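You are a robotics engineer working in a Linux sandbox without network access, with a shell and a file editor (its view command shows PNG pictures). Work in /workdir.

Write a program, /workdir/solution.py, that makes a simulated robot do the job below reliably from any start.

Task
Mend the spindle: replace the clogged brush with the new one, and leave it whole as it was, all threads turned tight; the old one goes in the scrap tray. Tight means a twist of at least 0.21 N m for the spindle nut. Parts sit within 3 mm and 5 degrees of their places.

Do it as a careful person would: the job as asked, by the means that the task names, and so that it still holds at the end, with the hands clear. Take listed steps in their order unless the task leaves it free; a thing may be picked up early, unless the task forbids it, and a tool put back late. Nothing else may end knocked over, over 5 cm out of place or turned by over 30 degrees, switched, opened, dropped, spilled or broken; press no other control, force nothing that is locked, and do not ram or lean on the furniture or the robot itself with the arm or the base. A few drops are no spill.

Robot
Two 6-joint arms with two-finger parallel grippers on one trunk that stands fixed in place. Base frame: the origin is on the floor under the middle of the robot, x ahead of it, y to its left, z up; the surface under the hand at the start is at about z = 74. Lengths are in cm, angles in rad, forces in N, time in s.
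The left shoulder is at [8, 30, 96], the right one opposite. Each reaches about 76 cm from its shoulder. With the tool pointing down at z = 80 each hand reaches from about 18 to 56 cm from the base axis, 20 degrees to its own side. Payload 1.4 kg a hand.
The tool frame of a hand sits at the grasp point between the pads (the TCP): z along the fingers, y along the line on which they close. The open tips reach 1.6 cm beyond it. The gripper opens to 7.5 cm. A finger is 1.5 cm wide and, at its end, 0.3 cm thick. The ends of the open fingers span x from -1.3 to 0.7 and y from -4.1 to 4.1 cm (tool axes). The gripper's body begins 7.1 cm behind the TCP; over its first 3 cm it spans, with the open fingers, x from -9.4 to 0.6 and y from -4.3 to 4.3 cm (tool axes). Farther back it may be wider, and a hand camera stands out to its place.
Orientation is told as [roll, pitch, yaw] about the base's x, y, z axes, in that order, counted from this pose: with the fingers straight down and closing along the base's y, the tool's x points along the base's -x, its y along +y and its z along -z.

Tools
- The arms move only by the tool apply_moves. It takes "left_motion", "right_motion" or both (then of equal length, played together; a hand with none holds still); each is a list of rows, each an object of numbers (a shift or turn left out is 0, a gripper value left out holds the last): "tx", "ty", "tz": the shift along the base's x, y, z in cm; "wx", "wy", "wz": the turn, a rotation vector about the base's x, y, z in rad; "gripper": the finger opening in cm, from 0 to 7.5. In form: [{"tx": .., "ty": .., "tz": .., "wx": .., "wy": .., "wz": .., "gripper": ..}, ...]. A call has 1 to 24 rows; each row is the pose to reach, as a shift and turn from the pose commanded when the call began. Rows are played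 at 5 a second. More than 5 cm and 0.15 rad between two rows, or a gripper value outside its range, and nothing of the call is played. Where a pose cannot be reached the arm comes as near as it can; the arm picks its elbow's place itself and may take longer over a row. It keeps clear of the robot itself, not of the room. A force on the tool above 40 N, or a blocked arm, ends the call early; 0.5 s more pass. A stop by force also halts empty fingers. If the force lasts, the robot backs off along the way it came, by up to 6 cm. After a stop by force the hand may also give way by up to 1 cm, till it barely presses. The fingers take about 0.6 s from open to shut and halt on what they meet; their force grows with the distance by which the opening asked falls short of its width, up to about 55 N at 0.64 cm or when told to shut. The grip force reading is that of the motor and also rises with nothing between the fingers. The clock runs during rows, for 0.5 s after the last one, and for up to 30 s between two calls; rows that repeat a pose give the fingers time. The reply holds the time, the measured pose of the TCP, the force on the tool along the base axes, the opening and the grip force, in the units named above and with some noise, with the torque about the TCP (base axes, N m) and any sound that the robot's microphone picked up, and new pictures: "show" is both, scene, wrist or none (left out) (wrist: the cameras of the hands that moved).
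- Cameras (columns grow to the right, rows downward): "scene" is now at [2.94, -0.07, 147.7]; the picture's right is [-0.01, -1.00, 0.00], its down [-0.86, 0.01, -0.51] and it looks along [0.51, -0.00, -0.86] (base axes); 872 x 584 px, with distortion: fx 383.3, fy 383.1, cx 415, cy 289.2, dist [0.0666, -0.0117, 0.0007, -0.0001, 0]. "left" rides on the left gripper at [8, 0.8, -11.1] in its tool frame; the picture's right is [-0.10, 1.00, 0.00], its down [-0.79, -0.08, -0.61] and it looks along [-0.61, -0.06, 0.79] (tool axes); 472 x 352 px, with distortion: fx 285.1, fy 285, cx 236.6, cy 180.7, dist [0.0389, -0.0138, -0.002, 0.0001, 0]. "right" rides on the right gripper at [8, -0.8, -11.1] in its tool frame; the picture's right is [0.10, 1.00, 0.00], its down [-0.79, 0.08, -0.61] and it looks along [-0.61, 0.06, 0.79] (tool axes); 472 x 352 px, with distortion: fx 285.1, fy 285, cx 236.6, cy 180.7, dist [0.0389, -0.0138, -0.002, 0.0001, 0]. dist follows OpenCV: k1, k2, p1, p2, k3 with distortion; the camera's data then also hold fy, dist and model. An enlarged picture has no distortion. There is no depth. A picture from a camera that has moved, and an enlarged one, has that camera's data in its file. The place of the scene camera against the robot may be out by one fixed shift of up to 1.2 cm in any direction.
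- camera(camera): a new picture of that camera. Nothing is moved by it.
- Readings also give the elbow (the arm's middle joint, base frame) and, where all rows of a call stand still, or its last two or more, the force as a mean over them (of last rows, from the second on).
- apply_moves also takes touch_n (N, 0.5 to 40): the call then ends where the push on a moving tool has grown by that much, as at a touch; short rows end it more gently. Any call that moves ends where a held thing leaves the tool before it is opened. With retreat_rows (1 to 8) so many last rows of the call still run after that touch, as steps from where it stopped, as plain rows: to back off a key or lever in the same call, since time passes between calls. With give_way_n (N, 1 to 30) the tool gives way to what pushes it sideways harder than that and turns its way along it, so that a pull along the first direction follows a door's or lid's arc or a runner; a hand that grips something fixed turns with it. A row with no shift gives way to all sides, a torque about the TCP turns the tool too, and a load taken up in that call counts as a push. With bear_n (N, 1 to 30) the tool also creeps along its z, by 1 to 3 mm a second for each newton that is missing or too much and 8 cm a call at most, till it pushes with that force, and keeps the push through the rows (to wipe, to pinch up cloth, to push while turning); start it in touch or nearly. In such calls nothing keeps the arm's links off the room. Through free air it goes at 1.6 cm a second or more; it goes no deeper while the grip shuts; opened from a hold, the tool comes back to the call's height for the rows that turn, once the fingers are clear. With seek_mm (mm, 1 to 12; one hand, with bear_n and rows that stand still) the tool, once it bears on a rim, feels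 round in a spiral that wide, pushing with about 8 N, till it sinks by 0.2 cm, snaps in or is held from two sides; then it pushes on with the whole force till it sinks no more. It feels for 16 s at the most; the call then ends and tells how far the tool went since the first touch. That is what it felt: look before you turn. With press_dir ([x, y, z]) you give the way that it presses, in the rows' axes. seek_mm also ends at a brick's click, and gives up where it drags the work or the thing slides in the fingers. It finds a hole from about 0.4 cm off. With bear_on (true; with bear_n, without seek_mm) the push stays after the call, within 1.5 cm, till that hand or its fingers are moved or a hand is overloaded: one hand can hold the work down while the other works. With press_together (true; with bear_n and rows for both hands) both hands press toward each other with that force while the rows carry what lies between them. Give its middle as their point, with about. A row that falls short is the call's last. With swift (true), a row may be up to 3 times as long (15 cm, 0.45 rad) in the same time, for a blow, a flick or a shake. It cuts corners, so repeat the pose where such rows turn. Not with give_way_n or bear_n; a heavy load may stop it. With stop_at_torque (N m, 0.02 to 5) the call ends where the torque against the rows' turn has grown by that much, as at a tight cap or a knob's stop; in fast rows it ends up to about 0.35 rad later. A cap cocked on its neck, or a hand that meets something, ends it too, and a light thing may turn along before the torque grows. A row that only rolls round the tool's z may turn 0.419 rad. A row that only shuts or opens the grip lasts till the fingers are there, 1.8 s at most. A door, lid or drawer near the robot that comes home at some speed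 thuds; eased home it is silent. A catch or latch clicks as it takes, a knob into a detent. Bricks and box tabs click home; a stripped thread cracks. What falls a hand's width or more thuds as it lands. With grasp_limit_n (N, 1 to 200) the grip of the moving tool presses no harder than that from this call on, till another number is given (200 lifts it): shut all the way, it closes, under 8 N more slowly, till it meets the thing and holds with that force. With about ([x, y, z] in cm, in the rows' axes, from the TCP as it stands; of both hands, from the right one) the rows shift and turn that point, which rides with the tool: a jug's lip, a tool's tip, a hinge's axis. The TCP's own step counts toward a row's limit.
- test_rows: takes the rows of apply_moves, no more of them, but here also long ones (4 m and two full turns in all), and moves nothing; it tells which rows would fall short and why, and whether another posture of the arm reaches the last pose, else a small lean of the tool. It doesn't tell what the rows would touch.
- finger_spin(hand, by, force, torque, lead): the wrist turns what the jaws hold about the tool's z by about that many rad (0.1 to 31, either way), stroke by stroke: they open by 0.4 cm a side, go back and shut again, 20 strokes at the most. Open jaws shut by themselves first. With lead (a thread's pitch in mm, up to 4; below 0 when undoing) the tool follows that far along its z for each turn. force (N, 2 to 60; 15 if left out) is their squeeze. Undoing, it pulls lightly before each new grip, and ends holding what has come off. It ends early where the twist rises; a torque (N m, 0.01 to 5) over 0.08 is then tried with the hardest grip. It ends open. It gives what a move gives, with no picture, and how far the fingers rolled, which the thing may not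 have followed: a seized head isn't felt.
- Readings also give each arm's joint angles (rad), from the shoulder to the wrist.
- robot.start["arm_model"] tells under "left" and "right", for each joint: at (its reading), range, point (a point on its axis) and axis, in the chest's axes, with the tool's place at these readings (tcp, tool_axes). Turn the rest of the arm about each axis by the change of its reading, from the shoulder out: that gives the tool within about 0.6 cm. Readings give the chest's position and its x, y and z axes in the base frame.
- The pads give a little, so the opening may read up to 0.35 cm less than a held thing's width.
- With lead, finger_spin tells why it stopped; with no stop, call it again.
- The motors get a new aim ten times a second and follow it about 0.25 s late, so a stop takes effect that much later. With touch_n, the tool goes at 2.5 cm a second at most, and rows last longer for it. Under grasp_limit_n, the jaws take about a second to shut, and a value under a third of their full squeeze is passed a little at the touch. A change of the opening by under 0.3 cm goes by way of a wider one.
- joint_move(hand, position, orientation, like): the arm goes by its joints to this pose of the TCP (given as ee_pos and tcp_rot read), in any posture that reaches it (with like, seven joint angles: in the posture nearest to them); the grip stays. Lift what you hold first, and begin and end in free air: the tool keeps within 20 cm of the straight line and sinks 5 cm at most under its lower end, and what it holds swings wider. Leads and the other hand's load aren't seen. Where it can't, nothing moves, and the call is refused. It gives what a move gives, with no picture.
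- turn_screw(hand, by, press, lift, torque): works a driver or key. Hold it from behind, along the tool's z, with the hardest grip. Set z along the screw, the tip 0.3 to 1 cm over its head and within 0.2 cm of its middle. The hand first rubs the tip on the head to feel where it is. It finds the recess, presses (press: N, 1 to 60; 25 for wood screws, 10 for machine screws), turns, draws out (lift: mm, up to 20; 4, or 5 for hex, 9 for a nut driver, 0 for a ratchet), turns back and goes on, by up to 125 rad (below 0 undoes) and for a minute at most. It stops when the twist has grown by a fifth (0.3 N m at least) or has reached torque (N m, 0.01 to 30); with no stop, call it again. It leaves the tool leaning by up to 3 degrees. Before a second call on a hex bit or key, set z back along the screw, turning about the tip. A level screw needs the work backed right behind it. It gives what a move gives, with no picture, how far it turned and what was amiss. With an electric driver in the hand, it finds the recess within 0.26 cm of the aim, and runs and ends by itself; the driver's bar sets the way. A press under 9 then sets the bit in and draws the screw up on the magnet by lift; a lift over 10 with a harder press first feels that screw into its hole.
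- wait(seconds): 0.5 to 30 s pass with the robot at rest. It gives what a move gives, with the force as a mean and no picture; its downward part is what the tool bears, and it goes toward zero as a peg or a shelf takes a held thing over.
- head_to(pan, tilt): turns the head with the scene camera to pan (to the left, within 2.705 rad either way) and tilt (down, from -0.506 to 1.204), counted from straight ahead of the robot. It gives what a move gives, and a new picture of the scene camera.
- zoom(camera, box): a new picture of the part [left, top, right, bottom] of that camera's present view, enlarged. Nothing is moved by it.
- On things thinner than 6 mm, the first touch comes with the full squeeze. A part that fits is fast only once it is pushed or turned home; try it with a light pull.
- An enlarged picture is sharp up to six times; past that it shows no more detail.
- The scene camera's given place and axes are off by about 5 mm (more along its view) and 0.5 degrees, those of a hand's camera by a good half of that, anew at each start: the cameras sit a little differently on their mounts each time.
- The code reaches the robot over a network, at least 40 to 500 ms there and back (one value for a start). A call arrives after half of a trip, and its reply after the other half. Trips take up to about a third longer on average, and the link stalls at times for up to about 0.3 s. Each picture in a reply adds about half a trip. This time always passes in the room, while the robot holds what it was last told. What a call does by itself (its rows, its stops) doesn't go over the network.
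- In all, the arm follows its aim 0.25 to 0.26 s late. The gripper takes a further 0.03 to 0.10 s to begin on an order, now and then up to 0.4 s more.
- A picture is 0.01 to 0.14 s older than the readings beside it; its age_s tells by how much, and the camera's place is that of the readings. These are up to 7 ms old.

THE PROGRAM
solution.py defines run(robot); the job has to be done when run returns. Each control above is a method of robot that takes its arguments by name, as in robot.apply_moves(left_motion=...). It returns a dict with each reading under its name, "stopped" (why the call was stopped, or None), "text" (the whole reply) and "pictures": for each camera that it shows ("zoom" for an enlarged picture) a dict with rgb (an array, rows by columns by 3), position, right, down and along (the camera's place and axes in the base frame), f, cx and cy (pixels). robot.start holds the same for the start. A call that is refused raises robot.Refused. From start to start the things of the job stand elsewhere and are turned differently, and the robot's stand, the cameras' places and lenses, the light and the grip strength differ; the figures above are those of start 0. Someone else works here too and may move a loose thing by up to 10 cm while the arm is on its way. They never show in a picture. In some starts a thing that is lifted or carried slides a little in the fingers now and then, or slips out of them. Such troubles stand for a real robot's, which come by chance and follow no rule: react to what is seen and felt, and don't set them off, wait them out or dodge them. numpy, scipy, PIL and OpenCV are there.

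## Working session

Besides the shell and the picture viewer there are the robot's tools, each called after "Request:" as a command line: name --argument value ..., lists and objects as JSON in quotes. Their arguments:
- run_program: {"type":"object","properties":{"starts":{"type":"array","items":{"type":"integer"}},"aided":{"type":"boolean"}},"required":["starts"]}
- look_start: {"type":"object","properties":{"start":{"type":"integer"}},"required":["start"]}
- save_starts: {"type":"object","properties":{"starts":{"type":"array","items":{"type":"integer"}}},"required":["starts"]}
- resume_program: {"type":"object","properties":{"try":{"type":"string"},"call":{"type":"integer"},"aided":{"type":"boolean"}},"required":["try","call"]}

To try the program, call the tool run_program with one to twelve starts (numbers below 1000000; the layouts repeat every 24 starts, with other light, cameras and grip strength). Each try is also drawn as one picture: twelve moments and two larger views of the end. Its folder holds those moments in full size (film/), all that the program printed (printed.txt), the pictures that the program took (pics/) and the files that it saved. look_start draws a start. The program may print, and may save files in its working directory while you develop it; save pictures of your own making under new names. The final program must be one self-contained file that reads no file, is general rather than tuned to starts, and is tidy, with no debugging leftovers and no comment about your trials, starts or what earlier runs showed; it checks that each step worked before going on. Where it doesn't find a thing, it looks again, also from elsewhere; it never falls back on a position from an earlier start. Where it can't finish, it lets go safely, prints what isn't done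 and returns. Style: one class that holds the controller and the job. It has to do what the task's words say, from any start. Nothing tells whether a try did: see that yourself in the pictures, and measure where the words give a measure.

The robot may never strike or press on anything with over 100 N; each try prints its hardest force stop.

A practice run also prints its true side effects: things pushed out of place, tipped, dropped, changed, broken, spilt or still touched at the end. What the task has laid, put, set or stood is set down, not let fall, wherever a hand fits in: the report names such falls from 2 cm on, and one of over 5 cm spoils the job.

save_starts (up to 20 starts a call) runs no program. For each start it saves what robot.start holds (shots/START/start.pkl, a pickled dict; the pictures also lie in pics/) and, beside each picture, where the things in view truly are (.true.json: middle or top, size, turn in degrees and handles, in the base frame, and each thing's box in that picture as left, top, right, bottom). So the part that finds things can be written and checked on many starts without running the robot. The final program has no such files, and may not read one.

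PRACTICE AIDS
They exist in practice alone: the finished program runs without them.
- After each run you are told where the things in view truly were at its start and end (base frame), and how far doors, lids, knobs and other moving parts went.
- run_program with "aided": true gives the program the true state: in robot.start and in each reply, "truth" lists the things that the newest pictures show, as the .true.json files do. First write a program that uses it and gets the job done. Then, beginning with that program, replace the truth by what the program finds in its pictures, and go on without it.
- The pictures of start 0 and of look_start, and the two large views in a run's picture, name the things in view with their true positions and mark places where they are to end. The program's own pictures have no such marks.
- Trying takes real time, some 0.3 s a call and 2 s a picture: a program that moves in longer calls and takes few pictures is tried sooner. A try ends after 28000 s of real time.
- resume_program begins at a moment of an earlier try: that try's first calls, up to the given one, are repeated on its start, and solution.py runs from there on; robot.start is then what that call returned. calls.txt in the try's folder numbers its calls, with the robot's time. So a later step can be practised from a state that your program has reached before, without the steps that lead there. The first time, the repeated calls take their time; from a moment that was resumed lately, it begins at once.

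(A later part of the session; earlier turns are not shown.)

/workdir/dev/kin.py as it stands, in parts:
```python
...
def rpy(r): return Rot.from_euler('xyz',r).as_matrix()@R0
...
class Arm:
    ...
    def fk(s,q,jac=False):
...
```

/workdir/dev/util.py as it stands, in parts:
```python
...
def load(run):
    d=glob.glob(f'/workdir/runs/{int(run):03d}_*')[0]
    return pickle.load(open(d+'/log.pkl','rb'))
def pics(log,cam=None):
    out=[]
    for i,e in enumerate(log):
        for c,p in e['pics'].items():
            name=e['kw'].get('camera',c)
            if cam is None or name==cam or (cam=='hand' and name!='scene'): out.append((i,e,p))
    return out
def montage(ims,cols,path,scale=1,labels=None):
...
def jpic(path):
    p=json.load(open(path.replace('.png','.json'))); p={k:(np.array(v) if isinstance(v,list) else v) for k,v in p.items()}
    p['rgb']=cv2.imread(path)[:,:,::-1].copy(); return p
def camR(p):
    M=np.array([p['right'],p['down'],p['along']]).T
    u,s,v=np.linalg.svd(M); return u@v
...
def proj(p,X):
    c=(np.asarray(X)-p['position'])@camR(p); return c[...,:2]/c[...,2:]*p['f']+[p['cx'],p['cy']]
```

View /workdir/view/a.png

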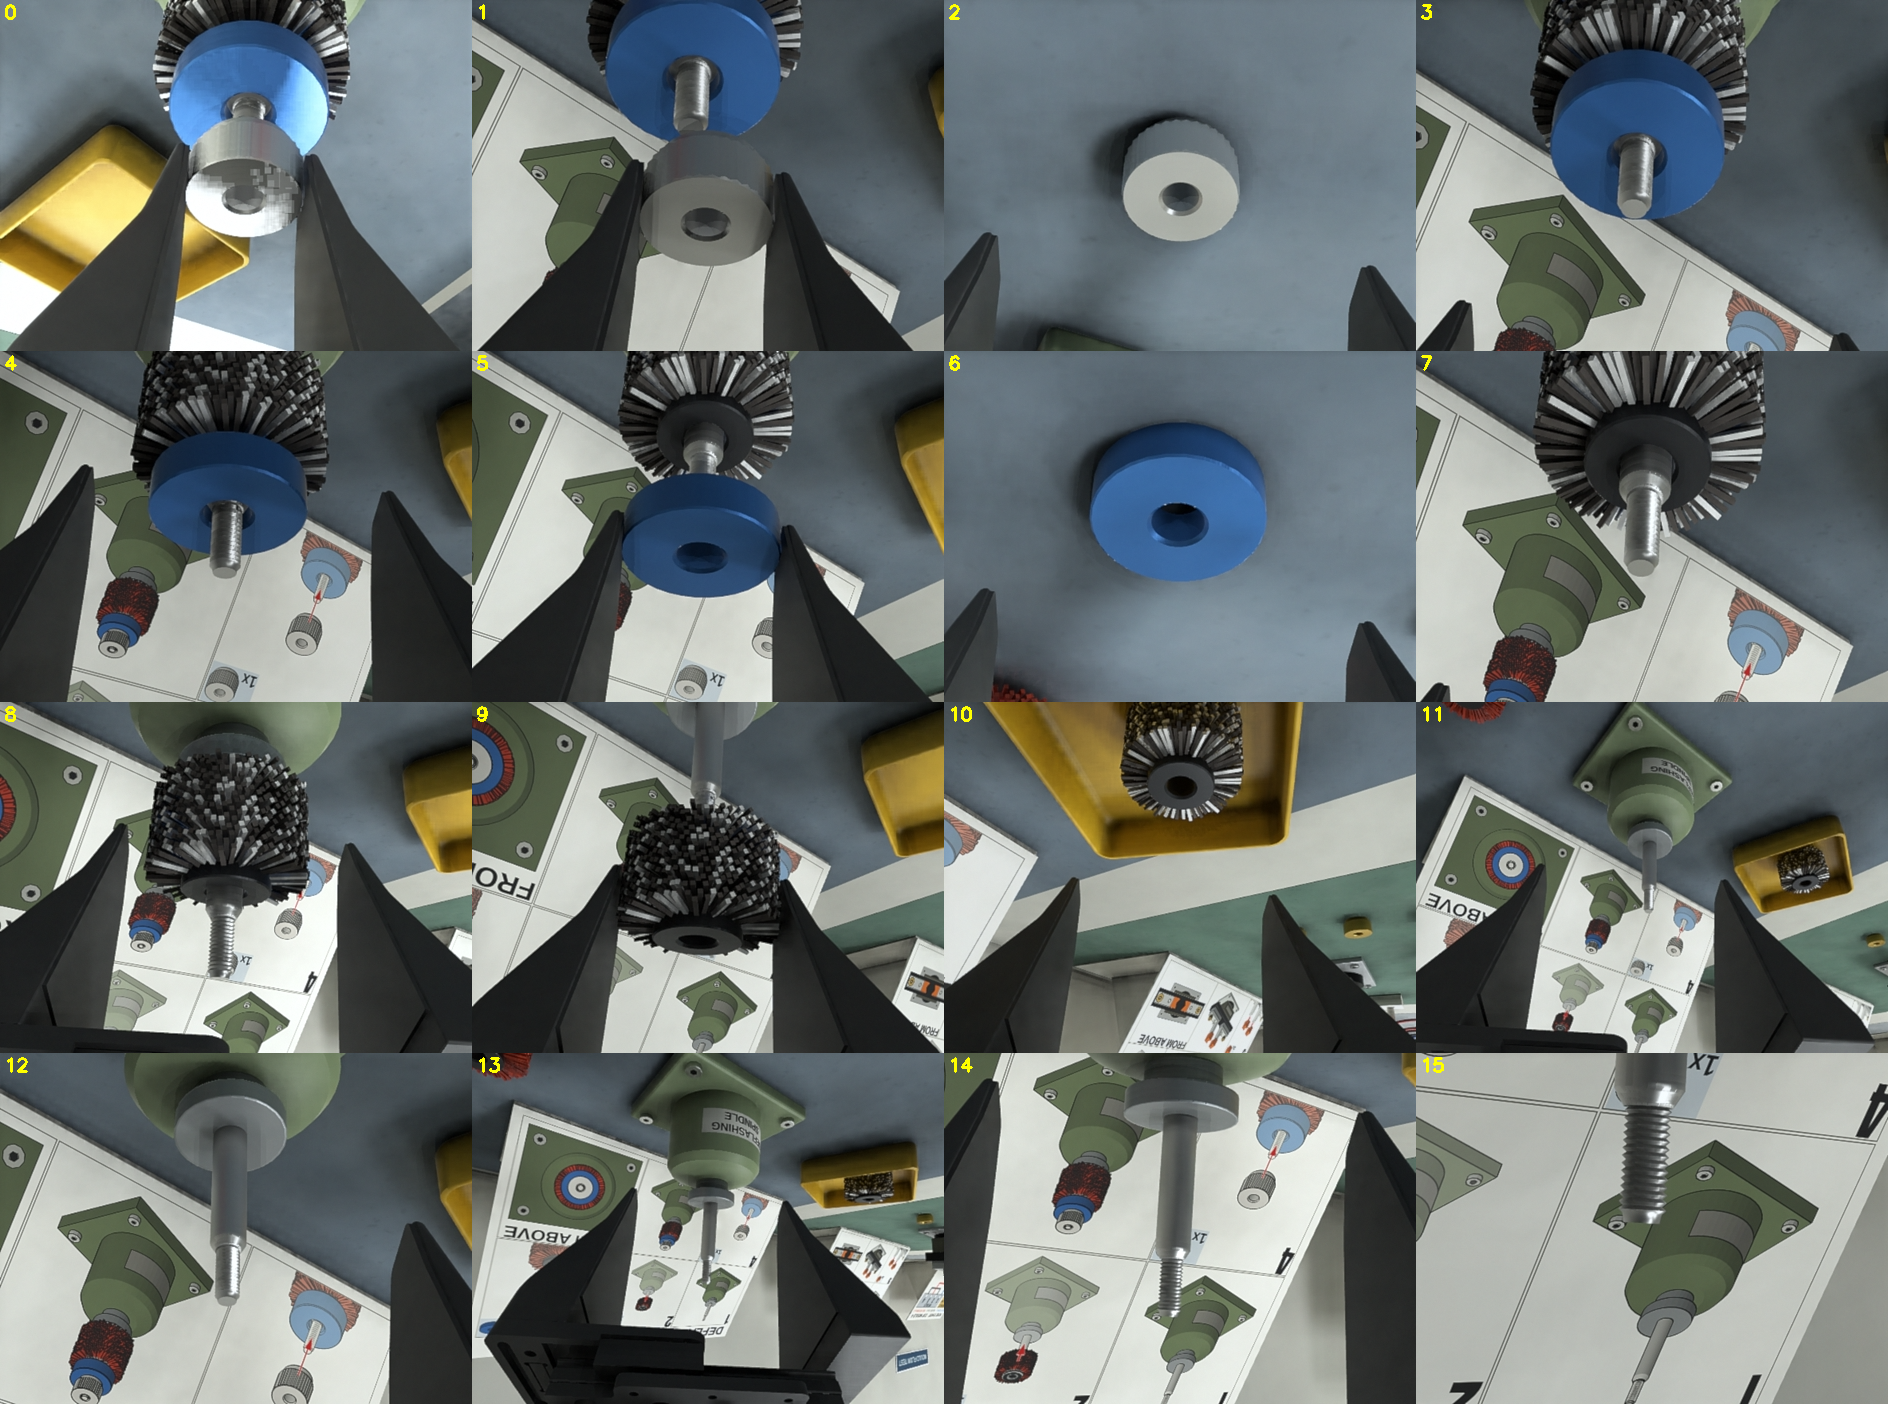

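View /workdir/view/b.png

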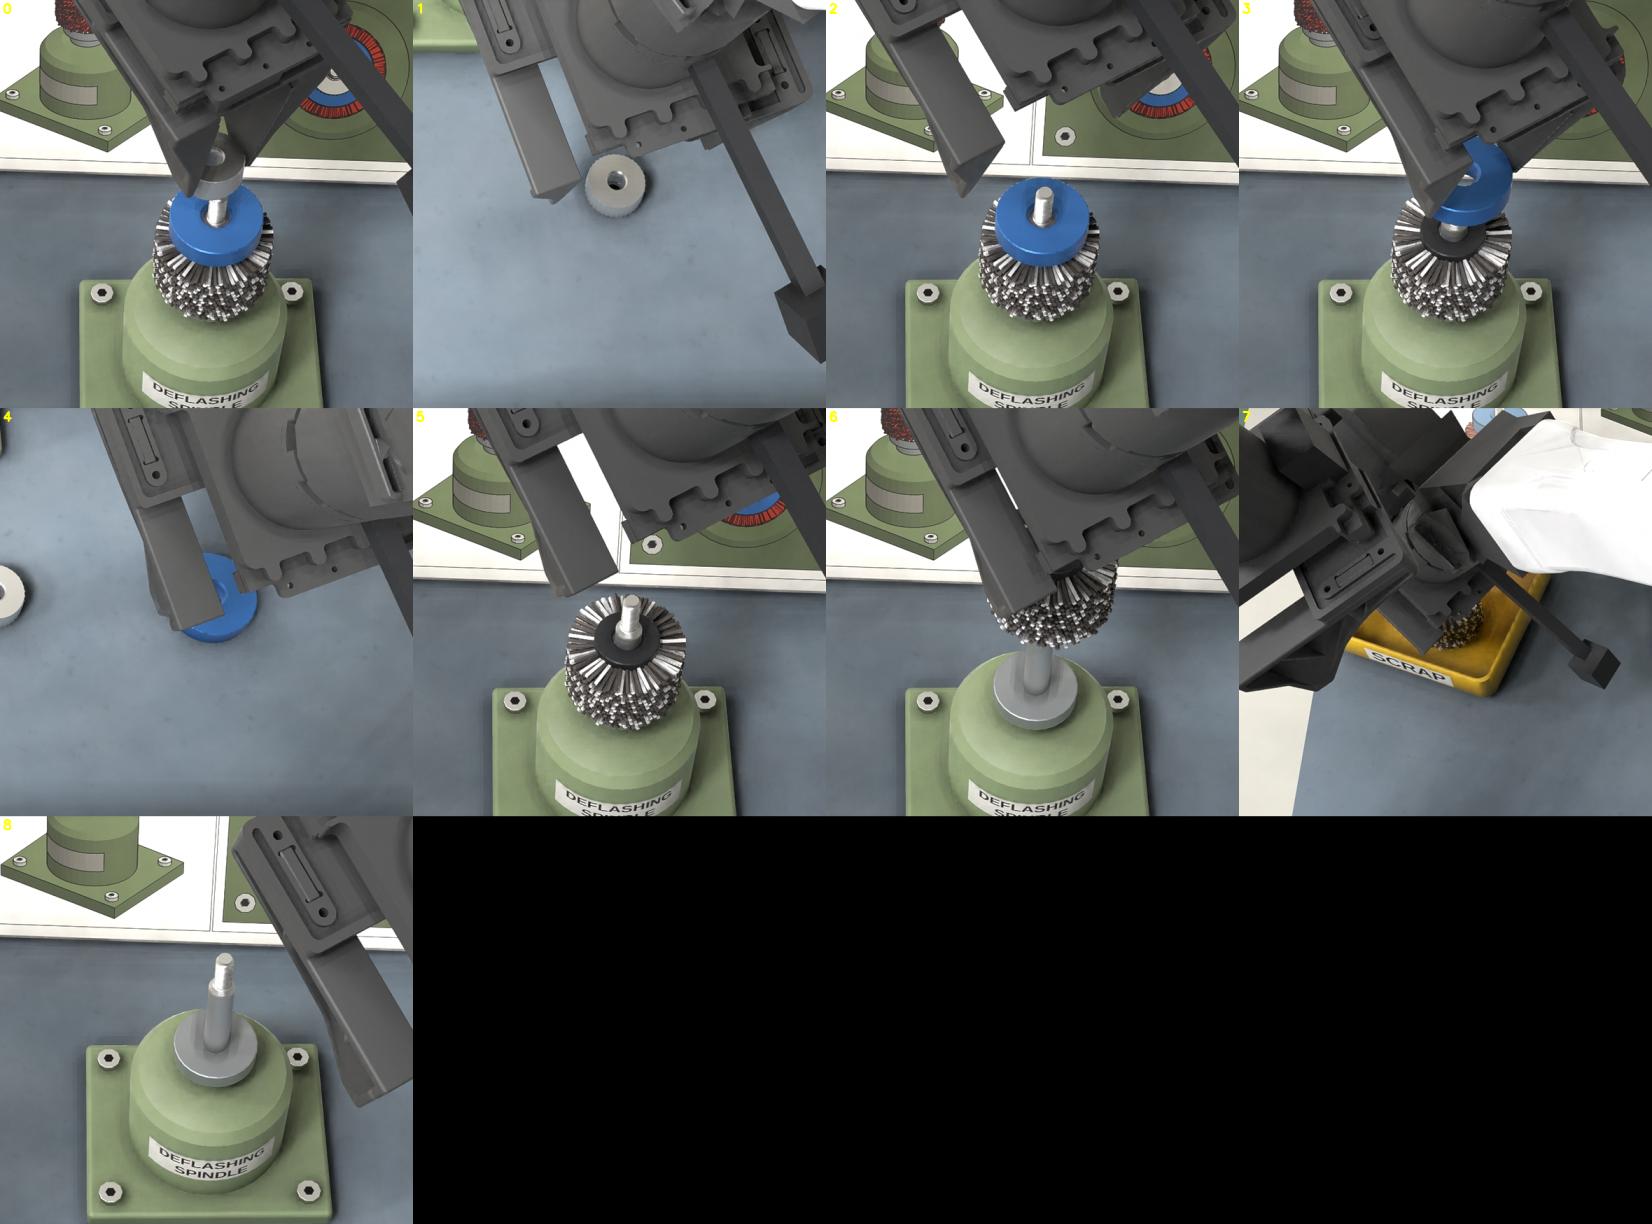

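```bash
cd /workdir
python3 -c "
import sys; sys.path.insert(0,'dev')
from util import *
L=load(8)
P=pics(L,'hand'); S=pics(L,'scene')
ims=[cv2.resize(P[k][2]['rgb'],None,fx=2,fy=2,interpolation=cv2.INTER_CUBIC) for k in (13,14)]
ims=[ims[0][:520,250:700],ims[1][:600,250:700],cv2.resize(S[-1][2]['rgb'][170:583,240:650],None,fx=1.7,fy=1.7,interpolation=cv2.INTER_CUBIC)]
montage(ims,3,'view/a.png')
for k in (11,12,13,14,15): p=P[k][2]; print(k,p['position'],p['f'],p['cx'],p['cy'],proj(p,[[44.3,-6,83.2],[44.3,-6,90],[44.3,-6,75]]).ravel())
p=S[-1][2]; print(p['f'],proj(p,[[44.3,-6,83.2],[44.3,-6,90]]))
"
```

```text
11 [ 26.91 -20.54 103.91] 345.6 215.6 215.0 [237.478 153.574 237.093 219.967 237.833  92.069]
12 [ 26.91 -20.54 103.91] 858.1 185.4 262.6 [239.742 110.111 238.797 274.96  240.618 -42.599]
13 [ 25.31 -19.94  89.75] 287.9 236.5 179.1 [240.923 162.51  236.063 244.617 246.074  75.501]
14 [ 25.31 -19.94  89.75] 710.2 231.3 135.9 [ 242.188   95.102  230.195  297.65   254.896 -119.52 ]
15 [ 25.31 -19.94  89.75] 1431.9 238.9 -87.2 [ 260.807 -169.278  236.622  239.106  286.431 -601.974]
2296.9 [[435.29  340.677]
 [448.997 221.336]]
```

View /workdir/view/a.png

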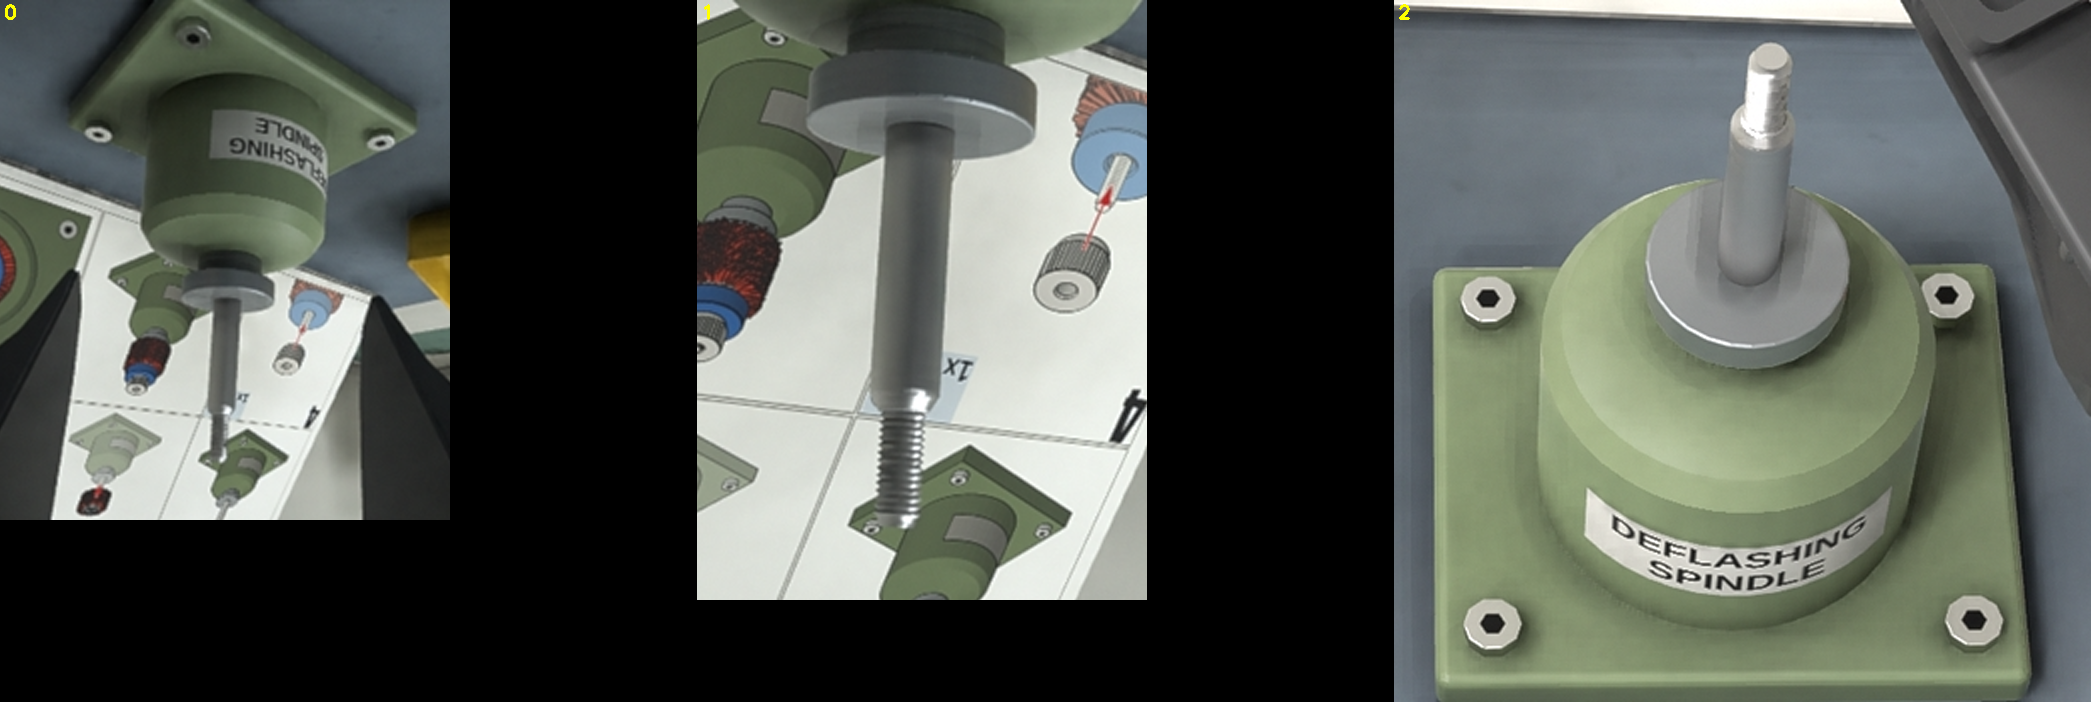

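```bash
cd /workdir; cat > dev/fit0.py <<'EOF'
import sys; sys.path.insert(0,'/workdir/dev')
from util import *
from scipy.spatial.transform import Rotation as Rot
from scipy.optimize import least_squares
def rv(v): return Rot.from_rotvec(v).as_matrix()
def logm(R): return Rot.from_matrix(R).as_rotvec()
def ring(z,r,n=48,c=(0,0)):
    a=np.arange(n)*2*np.pi/n
    return np.c_[c[0]+r*np.cos(a),c[1]+r*np.sin(a),np.full(n,z)],np.c_[-np.sin(a),np.cos(a),np.zeros(n)]
def seg(a,b,n=12):
    a=np.array(a,float);b=np.array(b,float);t=(np.arange(n)+.5)[:,None]/n
    return a+(b-a)*t,np.tile((b-a)/np.linalg.norm(b-a),(n,1))
def wall(z0,z1,r,eye,n=8):
    d=np.hypot(*eye[:2]); a=np.arctan2(eye[1],eye[0]); b=np.arccos(min(r/d,1))
    return [seg([r*np.cos(t),r*np.sin(t),z0],[r*np.cos(t),r*np.sin(t),z1],n) for t in (a+b,a-b)]
def hidden(X,eye,prof):
    s=np.r_[0.1:1:0.1,1:12:0.25]; D=eye-X; D/=np.linalg.norm(D,axis=1)[:,None]
    Q=X[:,None]+D[:,None]*s[None,:,None]
    return (np.hypot(Q[...,0],Q[...,1])<np.interp(Q[...,2],prof[:,0],prof[:,1],left=0,right=0)-0.03).any(1)
def model(m,eye,state):
    E={}
    for sx in (-1,1):
        for sy in (-1,1):
            E['bolt%d%d'%(sx,sy)]=ring(m['bz'],m['br'],12,(sx*m['bx'],sy*m['by']))
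            E['hex%d%d'%(sx,sy)]=ring(m['bz'],m['hr'],12,(sx*m['bx'],sy*m['by']))
    px,py=m['px'],m['py']
    for s in (-1,1):
        z=74.0+m['pb'] if s*eye[0]>px else m['pz']; E['px%d'%s]=seg([s*px,-py+.5,z],[s*px,py-.5,z],16)
        z=74.0+m['pb'] if s*eye[1]>py else m['pz']; E['py%d'%s]=seg([-px+.5,s*py,z],[px-.5,s*py,z],16)
    E['h1']=ring(m['hz1'],m['hr1'],64); E['h2']=ring(m['hz2'],m['hr2'],64)
    E['hw0'],E['hw1']=wall(75.5,m['hz1'],m['hr1'],eye)
    prof=[(74,m['hr1']),(m['hz1'],m['hr1']),(m['hz2'],m['hr2']),(81.3,1.4),(m['cz']-.01,1.4),(m['cz'],m['cr']),(83.2,m['cr'])]
    if state==0:
        E['c0']=ring(m['cz'],m['cr']); E['c1']=ring(83.15,m['cr'])
        E['sw0'],E['sw1']=wall(83.3,87.7,m['sr'],eye,12)
        E['tw0'],E['tw1']=wall(88.3,89.7,m['tr'],eye,4)
        E['tip']=ring(m['tz'],m['tipr'],12)
        prof+=[(83.21,.6),(87.9,.6),(88.1,.4),(m['tz']-.1,.4),(m['tz'],.3)]
    else:
        E['f0']=ring(87.25,m['fr']); E['f1']=ring(88.25,m['fr'])
        E['n1']=ring(89.85,m['nr']); E['tip']=ring(m['tz'],m['tipr'],12)
        prof+=[(83.21,2.8),(87.0,2.8),(87.01,1.5),(87.2,1.5),(87.21,2.1),(88.3,2.1),(88.31,1.4),(89.9,1.4)]
    X=np.vstack([e[0] for e in E.values()]); T=np.vstack([e[1] for e in E.values()])
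    names=np.concatenate([[k]*len(e[0]) for k,e in E.items()])
    return X,T,names,np.array(prof)
def campose(p,x,S):  # x: camera error as rotation about spindle top + shift
    R=rv(x[:3]); c=S+[0,0,90]
    return R@(p['position']-c)+c+x[3:6]-S,R@camR(p)
def pr(p,C,R,X):
    c=(X-C)@R; return c[:,:2]/c[:,2:]*p['f']+[p['cx'],p['cy']]
def profiles(p,uv,n,W):
    if 'g' not in p: p['g']=cv2.GaussianBlur(np.sqrt(p['rgb'].astype(np.float32))*16,(0,0),0.7)
    t=n[:,::-1]*[1,-1]; d=np.arange(-W-1,W+1.01,0.5); acc=0
    for k in (-1,0,1):
        q=(uv[:,None]+n[:,None]*d[None,:,None]+k*t[:,None]).astype(np.float32)
        acc=acc+cv2.remap(p['g'],q[...,0],q[...,1],cv2.INTER_LINEAR,borderMode=cv2.BORDER_REPLICATE)
    g=np.linalg.norm(acc[:,2:]-acc[:,:-2],axis=2)/3
    return d[1:-1],g
def peaks(d,g):
    m=(g[:,1:-1]>=g[:,:-2])&(g[:,1:-1]>g[:,2:])
    off=0.25*(g[:,:-2]-g[:,2:])/np.minimum(g[:,:-2]-2*g[:,1:-1]+g[:,2:],-1e-6)
    return d[1:-1]+np.where(m,off,0),np.where(m,g[:,1:-1],0)
def match(p,x,m,S,state,sig):
    C,R=campose(p,x,S); X,T,names,prof=model(m,C,state)
    uv=pr(p,C,R,X); t=pr(p,C,R,X+.01*T)-uv; t/=np.linalg.norm(t,axis=1)[:,None]; n=t[:,::-1]*[1,-1]
    H,W=p['rgb'].shape[:2]
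    ok=~hidden(X,C,prof)&(uv[:,0]>3)&(uv[:,0]<W-4)&(uv[:,1]>3)&(uv[:,1]<H-4)
    d,g=peaks(*profiles(p,uv,n,int(3*sig+2)))
    s=g**2/(g**2+64)*np.exp(-.5*(d/sig)**2); k=s.argmax(1); i=np.arange(len(k))
    return uv+n*d[i,k][:,None],n,s[i,k]*ok,names,uv,ok
def coarse(p,x,m,S,state,W=40):
    C,R=campose(p,x,S); X,T,names,prof=model(m,C,state)
    uv=pr(p,C,R,X); t=pr(p,C,R,X+.01*T)-uv; t/=np.linalg.norm(t,axis=1)[:,None]; n=t[:,::-1]*[1,-1]
    ok=~hidden(X,C,prof); uv=uv[ok]; n=n[ok]
    g=cv2.GaussianBlur(np.sqrt(p['rgb'].astype(np.float32))*16,(0,0),1.5); gx=cv2.Sobel(g,-1,1,0)/8; gy=cv2.Sobel(g,-1,0,1)/8
    D=np.mgrid[-W:W+1:2,-W:W+1:2].reshape(2,-1).T
    q=(uv[None]+D[:,None]).astype(np.float32)
    a=np.linalg.norm(cv2.remap(gx,q[...,0],q[...,1],1)*n[None,:,0:1]+cv2.remap(gy,q[...,0],q[...,1],1)*n[None,:,1:2],axis=2)
    b=D[(a/(a+6)).sum(1).argmax()]
    z=((X.mean(0)-C)@R)[2]; x=x.copy(); x[3:]-=R@np.r_[b*z/p['f'],0]; return x
M0=dict(bx=4.0,by=5.0,bz=75.5,br=.6,hr=.26,px=5.1,py=6.2,pz=74.9,pb=.05,hz1=79.8,hr1=4.2,hz2=80.6,hr2=3.7,cz=82.4,cr=2.,sr=.6,tr=.38,tz=89.95,tipr=.3,fr=2.1,nr=1.38)
if __name__=='__main__':
    L8=load(8); L4=load(4); H8=pics(L8,'hand'); H4=pics(L4,'hand')
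    V=[(H8[k][2],0,g) for k,g in ((11,0),(12,0),(13,1),(14,1))]+[(pics(L8,'scene')[-1][2],0,2),(jpic('runs/003_start0/pics/002_zoom.png'),1,2)]
    V+=[(H4[k][2],1,3+k) for k in range(9)]
    S=np.array([44.3,-6,0]); m=dict(M0); G=12; xs=np.zeros((G,6)); seen=set()
    for p,st,g in V:
        if g not in seen: xs[g]=coarse(p,xs[g],m,S,st); seen.add(g)
    for it,sig in enumerate((5,4,3,2.5,2,2,1.5,1.2,1,1)):
        ms=[match(p,xs[g],m,S,st,sig) for p,st,g in V]
        keys=[k for k in m if k not in('fr',)] if it>1 else []
        def res(v):
            mm=dict(m); mm.update(zip(keys,v[G*6:])); r=[]
            for (p,st,g),(q,n,w,*_) in zip(V,ms):
                C,R=campose(p,v[g*6:g*6+6],S); X=model(mm,C,st)[0]
                r.append(((pr(p,C,R,X)-q)*n).sum(1)*np.sqrt(w))
            sd=np.tile([.05,.05,.05,1,1,1],(G,1)); sd[2,:3]=0.01
            return np.concatenate(r+[(v[:G*6]/sd.ravel()),(v[G*6:]-[M0[k] for k in keys])/.5])
        v=least_squares(res,np.r_[xs.ravel(),[m[k] for k in keys]],max_nfev=4).x
        xs=v[:G*6].reshape(G,6); m.update(zip(keys,v[G*6:]))
    print({k:round(float(v),3) for k,v in m.items()})
    for g in range(G): print(g,np.degrees(xs[g,:3]),xs[g,3:])
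    ims=[]
    for (p,st,g),(q,n,w,names,uv,ok) in zip(V,ms):
        im=p['rgb'].copy()
        for a,ww,o in zip(uv,w,ok):
            if o: cv2.circle(im,tuple(np.round(a).astype(int)),1,(0,255,0) if ww>.3 else (255,0,0),-1)
        ims.append(im[-351:,200:672] if im.shape[1]>500 else im)
    montage(ims[:9],3,'view/a.png')
EOF
time python3 dev/fit0.py
```

```text
{'bx': 3.995, 'by': 5.002, 'bz': 75.532, 'br': 0.588, 'hr': 0.218, 'px': 5.106, 'py': 6.19, 'pz': 75.038, 'pb': 0.216, 'hz1': 80.16, 'hr1': 3.997, 'hz2': 80.761, 'hr2': 3.595, 'cz': 82.375, 'cr': 1.994, 'sr': 0.594, 'tr': 0.369, 'tz': 89.969, 'tipr': 0.289, 'fr': 2.1, 'nr': 1.361}
0 [ 1.146 -1.791 -0.057] [-0.144  0.388  0.855]
1 [ 1.249 -1.665 -0.124] [-0.452 -0.001  1.049]
2 [0.223 0.245 0.193] [-0.457  0.382 -0.361]
3 [ 1.227 -1.62  -0.212] [-0.063  0.271  0.743]
4 [ 1.365 -1.655 -0.111] [-0.015  0.339  0.499]
5 [ 1.344 -1.568 -0.553] [-0.202  0.325  0.346]
6 [ 1.317 -2.026 -0.002] [-0.223  0.203  0.463]
7 [ 2.343 -0.511 -4.009] [-0.101  0.301  0.189]
8 [ 0.885 -0.973 -1.592] [-0.278  0.429  0.221]
9 [ 1.147 -1.809  0.298] [-0.335  0.456  0.311]
10 [ 1.263 -1.567 -0.322] [-0.2    0.273  0.268]
11 [ 1.315 -1.535  0.033] [-0.097  0.443  0.465]
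real	0m33.651s
user	0m40.186s
sys	0m0.324s
```

View /workdir/view/a.png

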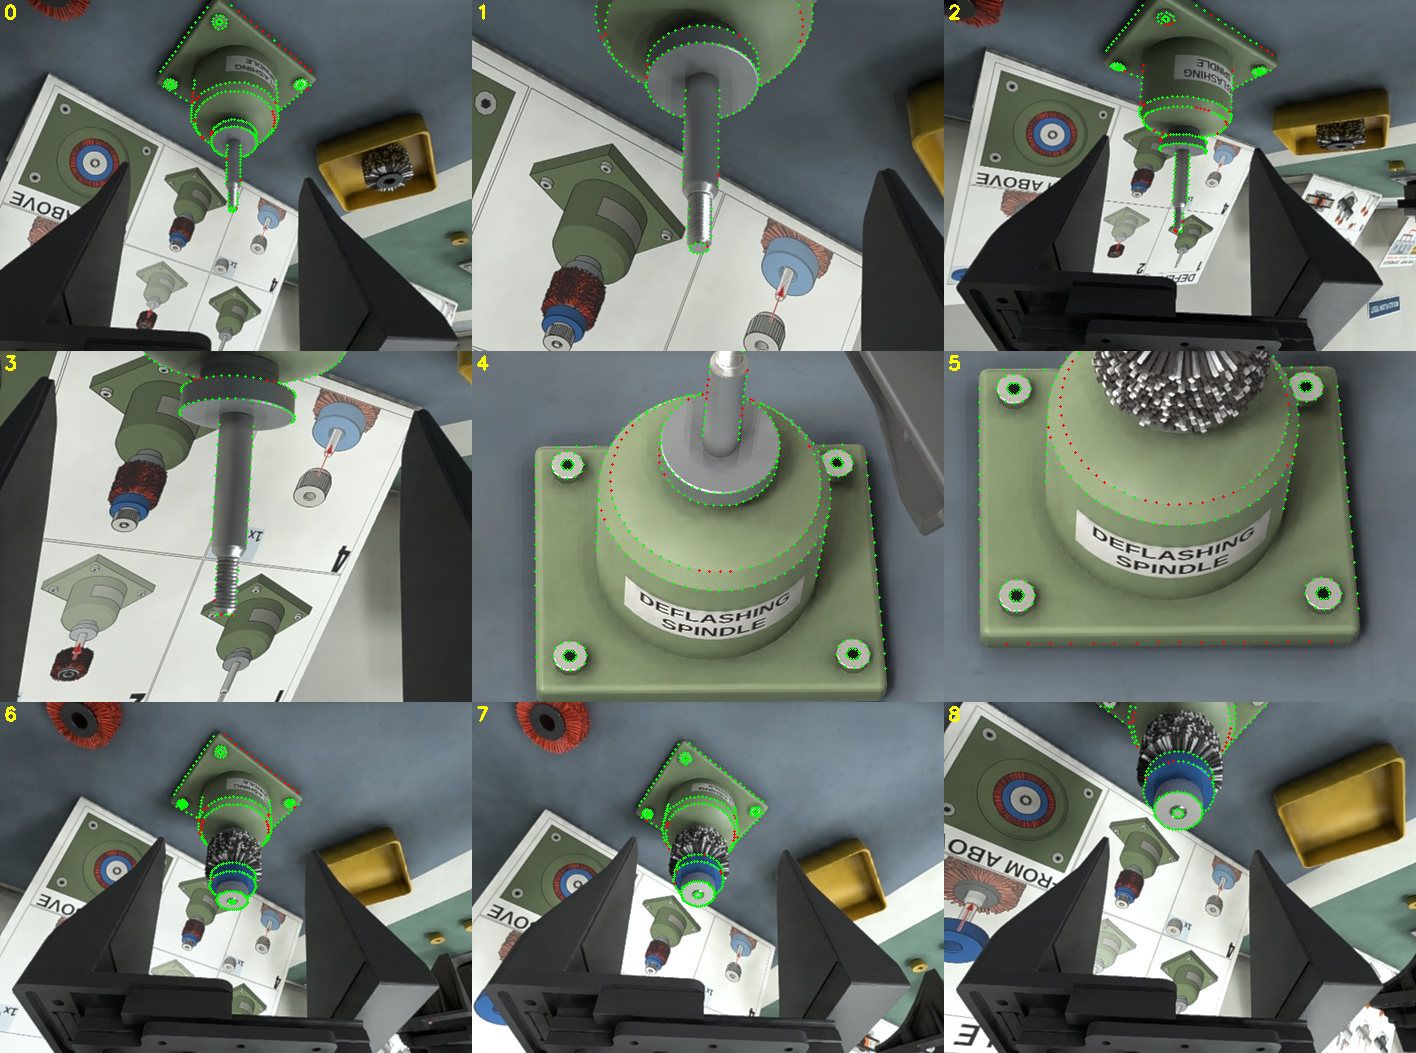

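```bash
cd /workdir
python3 - <<'EOF'
import sys; sys.path.insert(0,'/workdir/dev')
from util import *
def und(p):
    K=np.array([[p['f'],0,p['cx']],[0,p['fy'],p['cy']],[0,0,1]]); K2=K.copy(); K2[1,1]=p['f']
    q=dict(p); q['rgb']=cv2.undistort(p['rgb'],K,p['dist'],None,K2); return q
rows={}
for i in range(40):
    s=pickle.load(open(f'shots/{i}/start.pkl','rb')); p=und(s['pictures']['scene'])
    t={x['name']:x for x in json.load(open(f'shots/{i}/pics/000_scene.true.json'))['things']}
    S=np.array(t['spindle nut']['centre'])
    def col(X,r=2):
        u,v=np.round(proj(p,X)).astype(int); 
        return np.median(p['rgb'][v-r:v+r+1,u-r:u+r+1].reshape(-1,3),0)
    b=np.array(t['new brush']['centre'])
    pts=dict(green=[S[0]-3,S[1],80.9],tray=np.array(t['scrap tray']['centre'])-[0,0,1.2],red=b+[-2.7,0,1],mat=[S[0]-9,S[1]-3,74],table=[S[0]-10,S[1]+34,74])
    for k,X in pts.items(): rows.setdefault(k,[]).append(col(X))
    u,v=np.round(proj(p,S+[0,0,-1])).astype(int); w=p['rgb'][v-12:v+12,u-12:u+12].reshape(-1,3).astype(float)
    rows.setdefault('blue',[]).append(np.median(w[np.argsort(w[:,0]-w[:,2])[:40]],0))
    u,v=np.round(proj(p,pts['mat'])).astype(int); w=p['rgb'][v-6:v+6,u-6:u+6].astype(float)
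    rows.setdefault('noise',[]).append((w-cv2.GaussianBlur(w,(0,0),2)).std((0,1)))
mat=np.array(rows['mat'])
for k,c in rows.items():
    c=np.array(c)
    if k=='noise': print(k,np.percentile(c.mean(1),[0,50,100])); continue
    l=np.log(c+8); a=l[:,0]-l[:,1]; b=l[:,2]-l[:,1]; lm=np.log(mat+8)
    P=[5,50,95]
    print(k,'G',np.percentile(c[:,1],P),'r/g',np.percentile(a,P),'b/g',np.percentile(b,P),'| rel mat',np.percentile(a-(lm[:,0]-lm[:,1]),P),np.percentile(b-(lm[:,2]-lm[:,1]),P))
from kin import Arm,rpy,logm
st=pickle.load(open('shots/0/start.pkl','rb')); A=Arm(st['arm_model']['right'],np.array(st['chest position']))
E=[]
for e in load(8):
    p,R=A.fk(np.array(e['right_joint angles'])[A.idx]); E.append(np.r_[p-e['right_ee_pos'],np.degrees(logm(R@rpy(e['right_tcp_rot']).T))])
print(np.abs(E).max(0))
EOF
```

```text
green G [ 72.7  113.5  136.75] r/g [-0.147 -0.088 -0.033] b/g [-0.313 -0.244 -0.187] | rel mat [-0.014 -0.004  0.009] [-0.316 -0.295 -0.277]
tray G [100.7  128.   165.85] r/g [0.165 0.232 0.293] b/g [-1.266 -1.137 -0.947] | rel mat [0.287 0.31  0.343] [-1.319 -1.18  -1.   ]
red G [19.9 34.  52.5] r/g [0.116 0.919 1.044] b/g [-0.425 -0.264  0.027] | rel mat [0.235 1.001 1.081] [-0.421 -0.312 -0.018]
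mat G [ 67.6   88.5  105.15] r/g [-0.149 -0.081 -0.029] b/g [-0.013  0.048  0.106] | rel mat [0. 0. 0.] [0. 0. 0.]
table G [145.9  179.5  234.45] r/g [-0.047  0.015  0.062] b/g [-0.126 -0.068 -0.011] | rel mat [0.081 0.095 0.112] [-0.131 -0.117 -0.104]
blue G [55.75 69.   87.1 ] r/g [-0.572 -0.508 -0.449] b/g [0.336 0.411 0.481] | rel mat [-0.451 -0.423 -0.398] [0.345 0.365 0.377]
noise [0.608 0.959 4.981]
[0.074 0.072 0.085 0.119 0.128 0.147]
```

```bash
cd /workdir; python3 -c "
import sys; sys.path.insert(0,'dev')
from util import *
H8=pics(load(8),'hand'); H5=pics(load(5),'hand')
def c(p,u,v,r,k): return cv2.resize(p['rgb'][v-r:v+r,u-r:u+r],None,fx=k,fy=k,interpolation=cv2.INTER_CUBIC)
montage([c(H8[2][2],237,180,75,3),c(H5[8][2],228,170,75,3),c(H8[6][2],234,150,100,2.25),c(H8[7][2],233,110,100,2.25)],4,'view/a.png')
"
```

```text
(no output)
```

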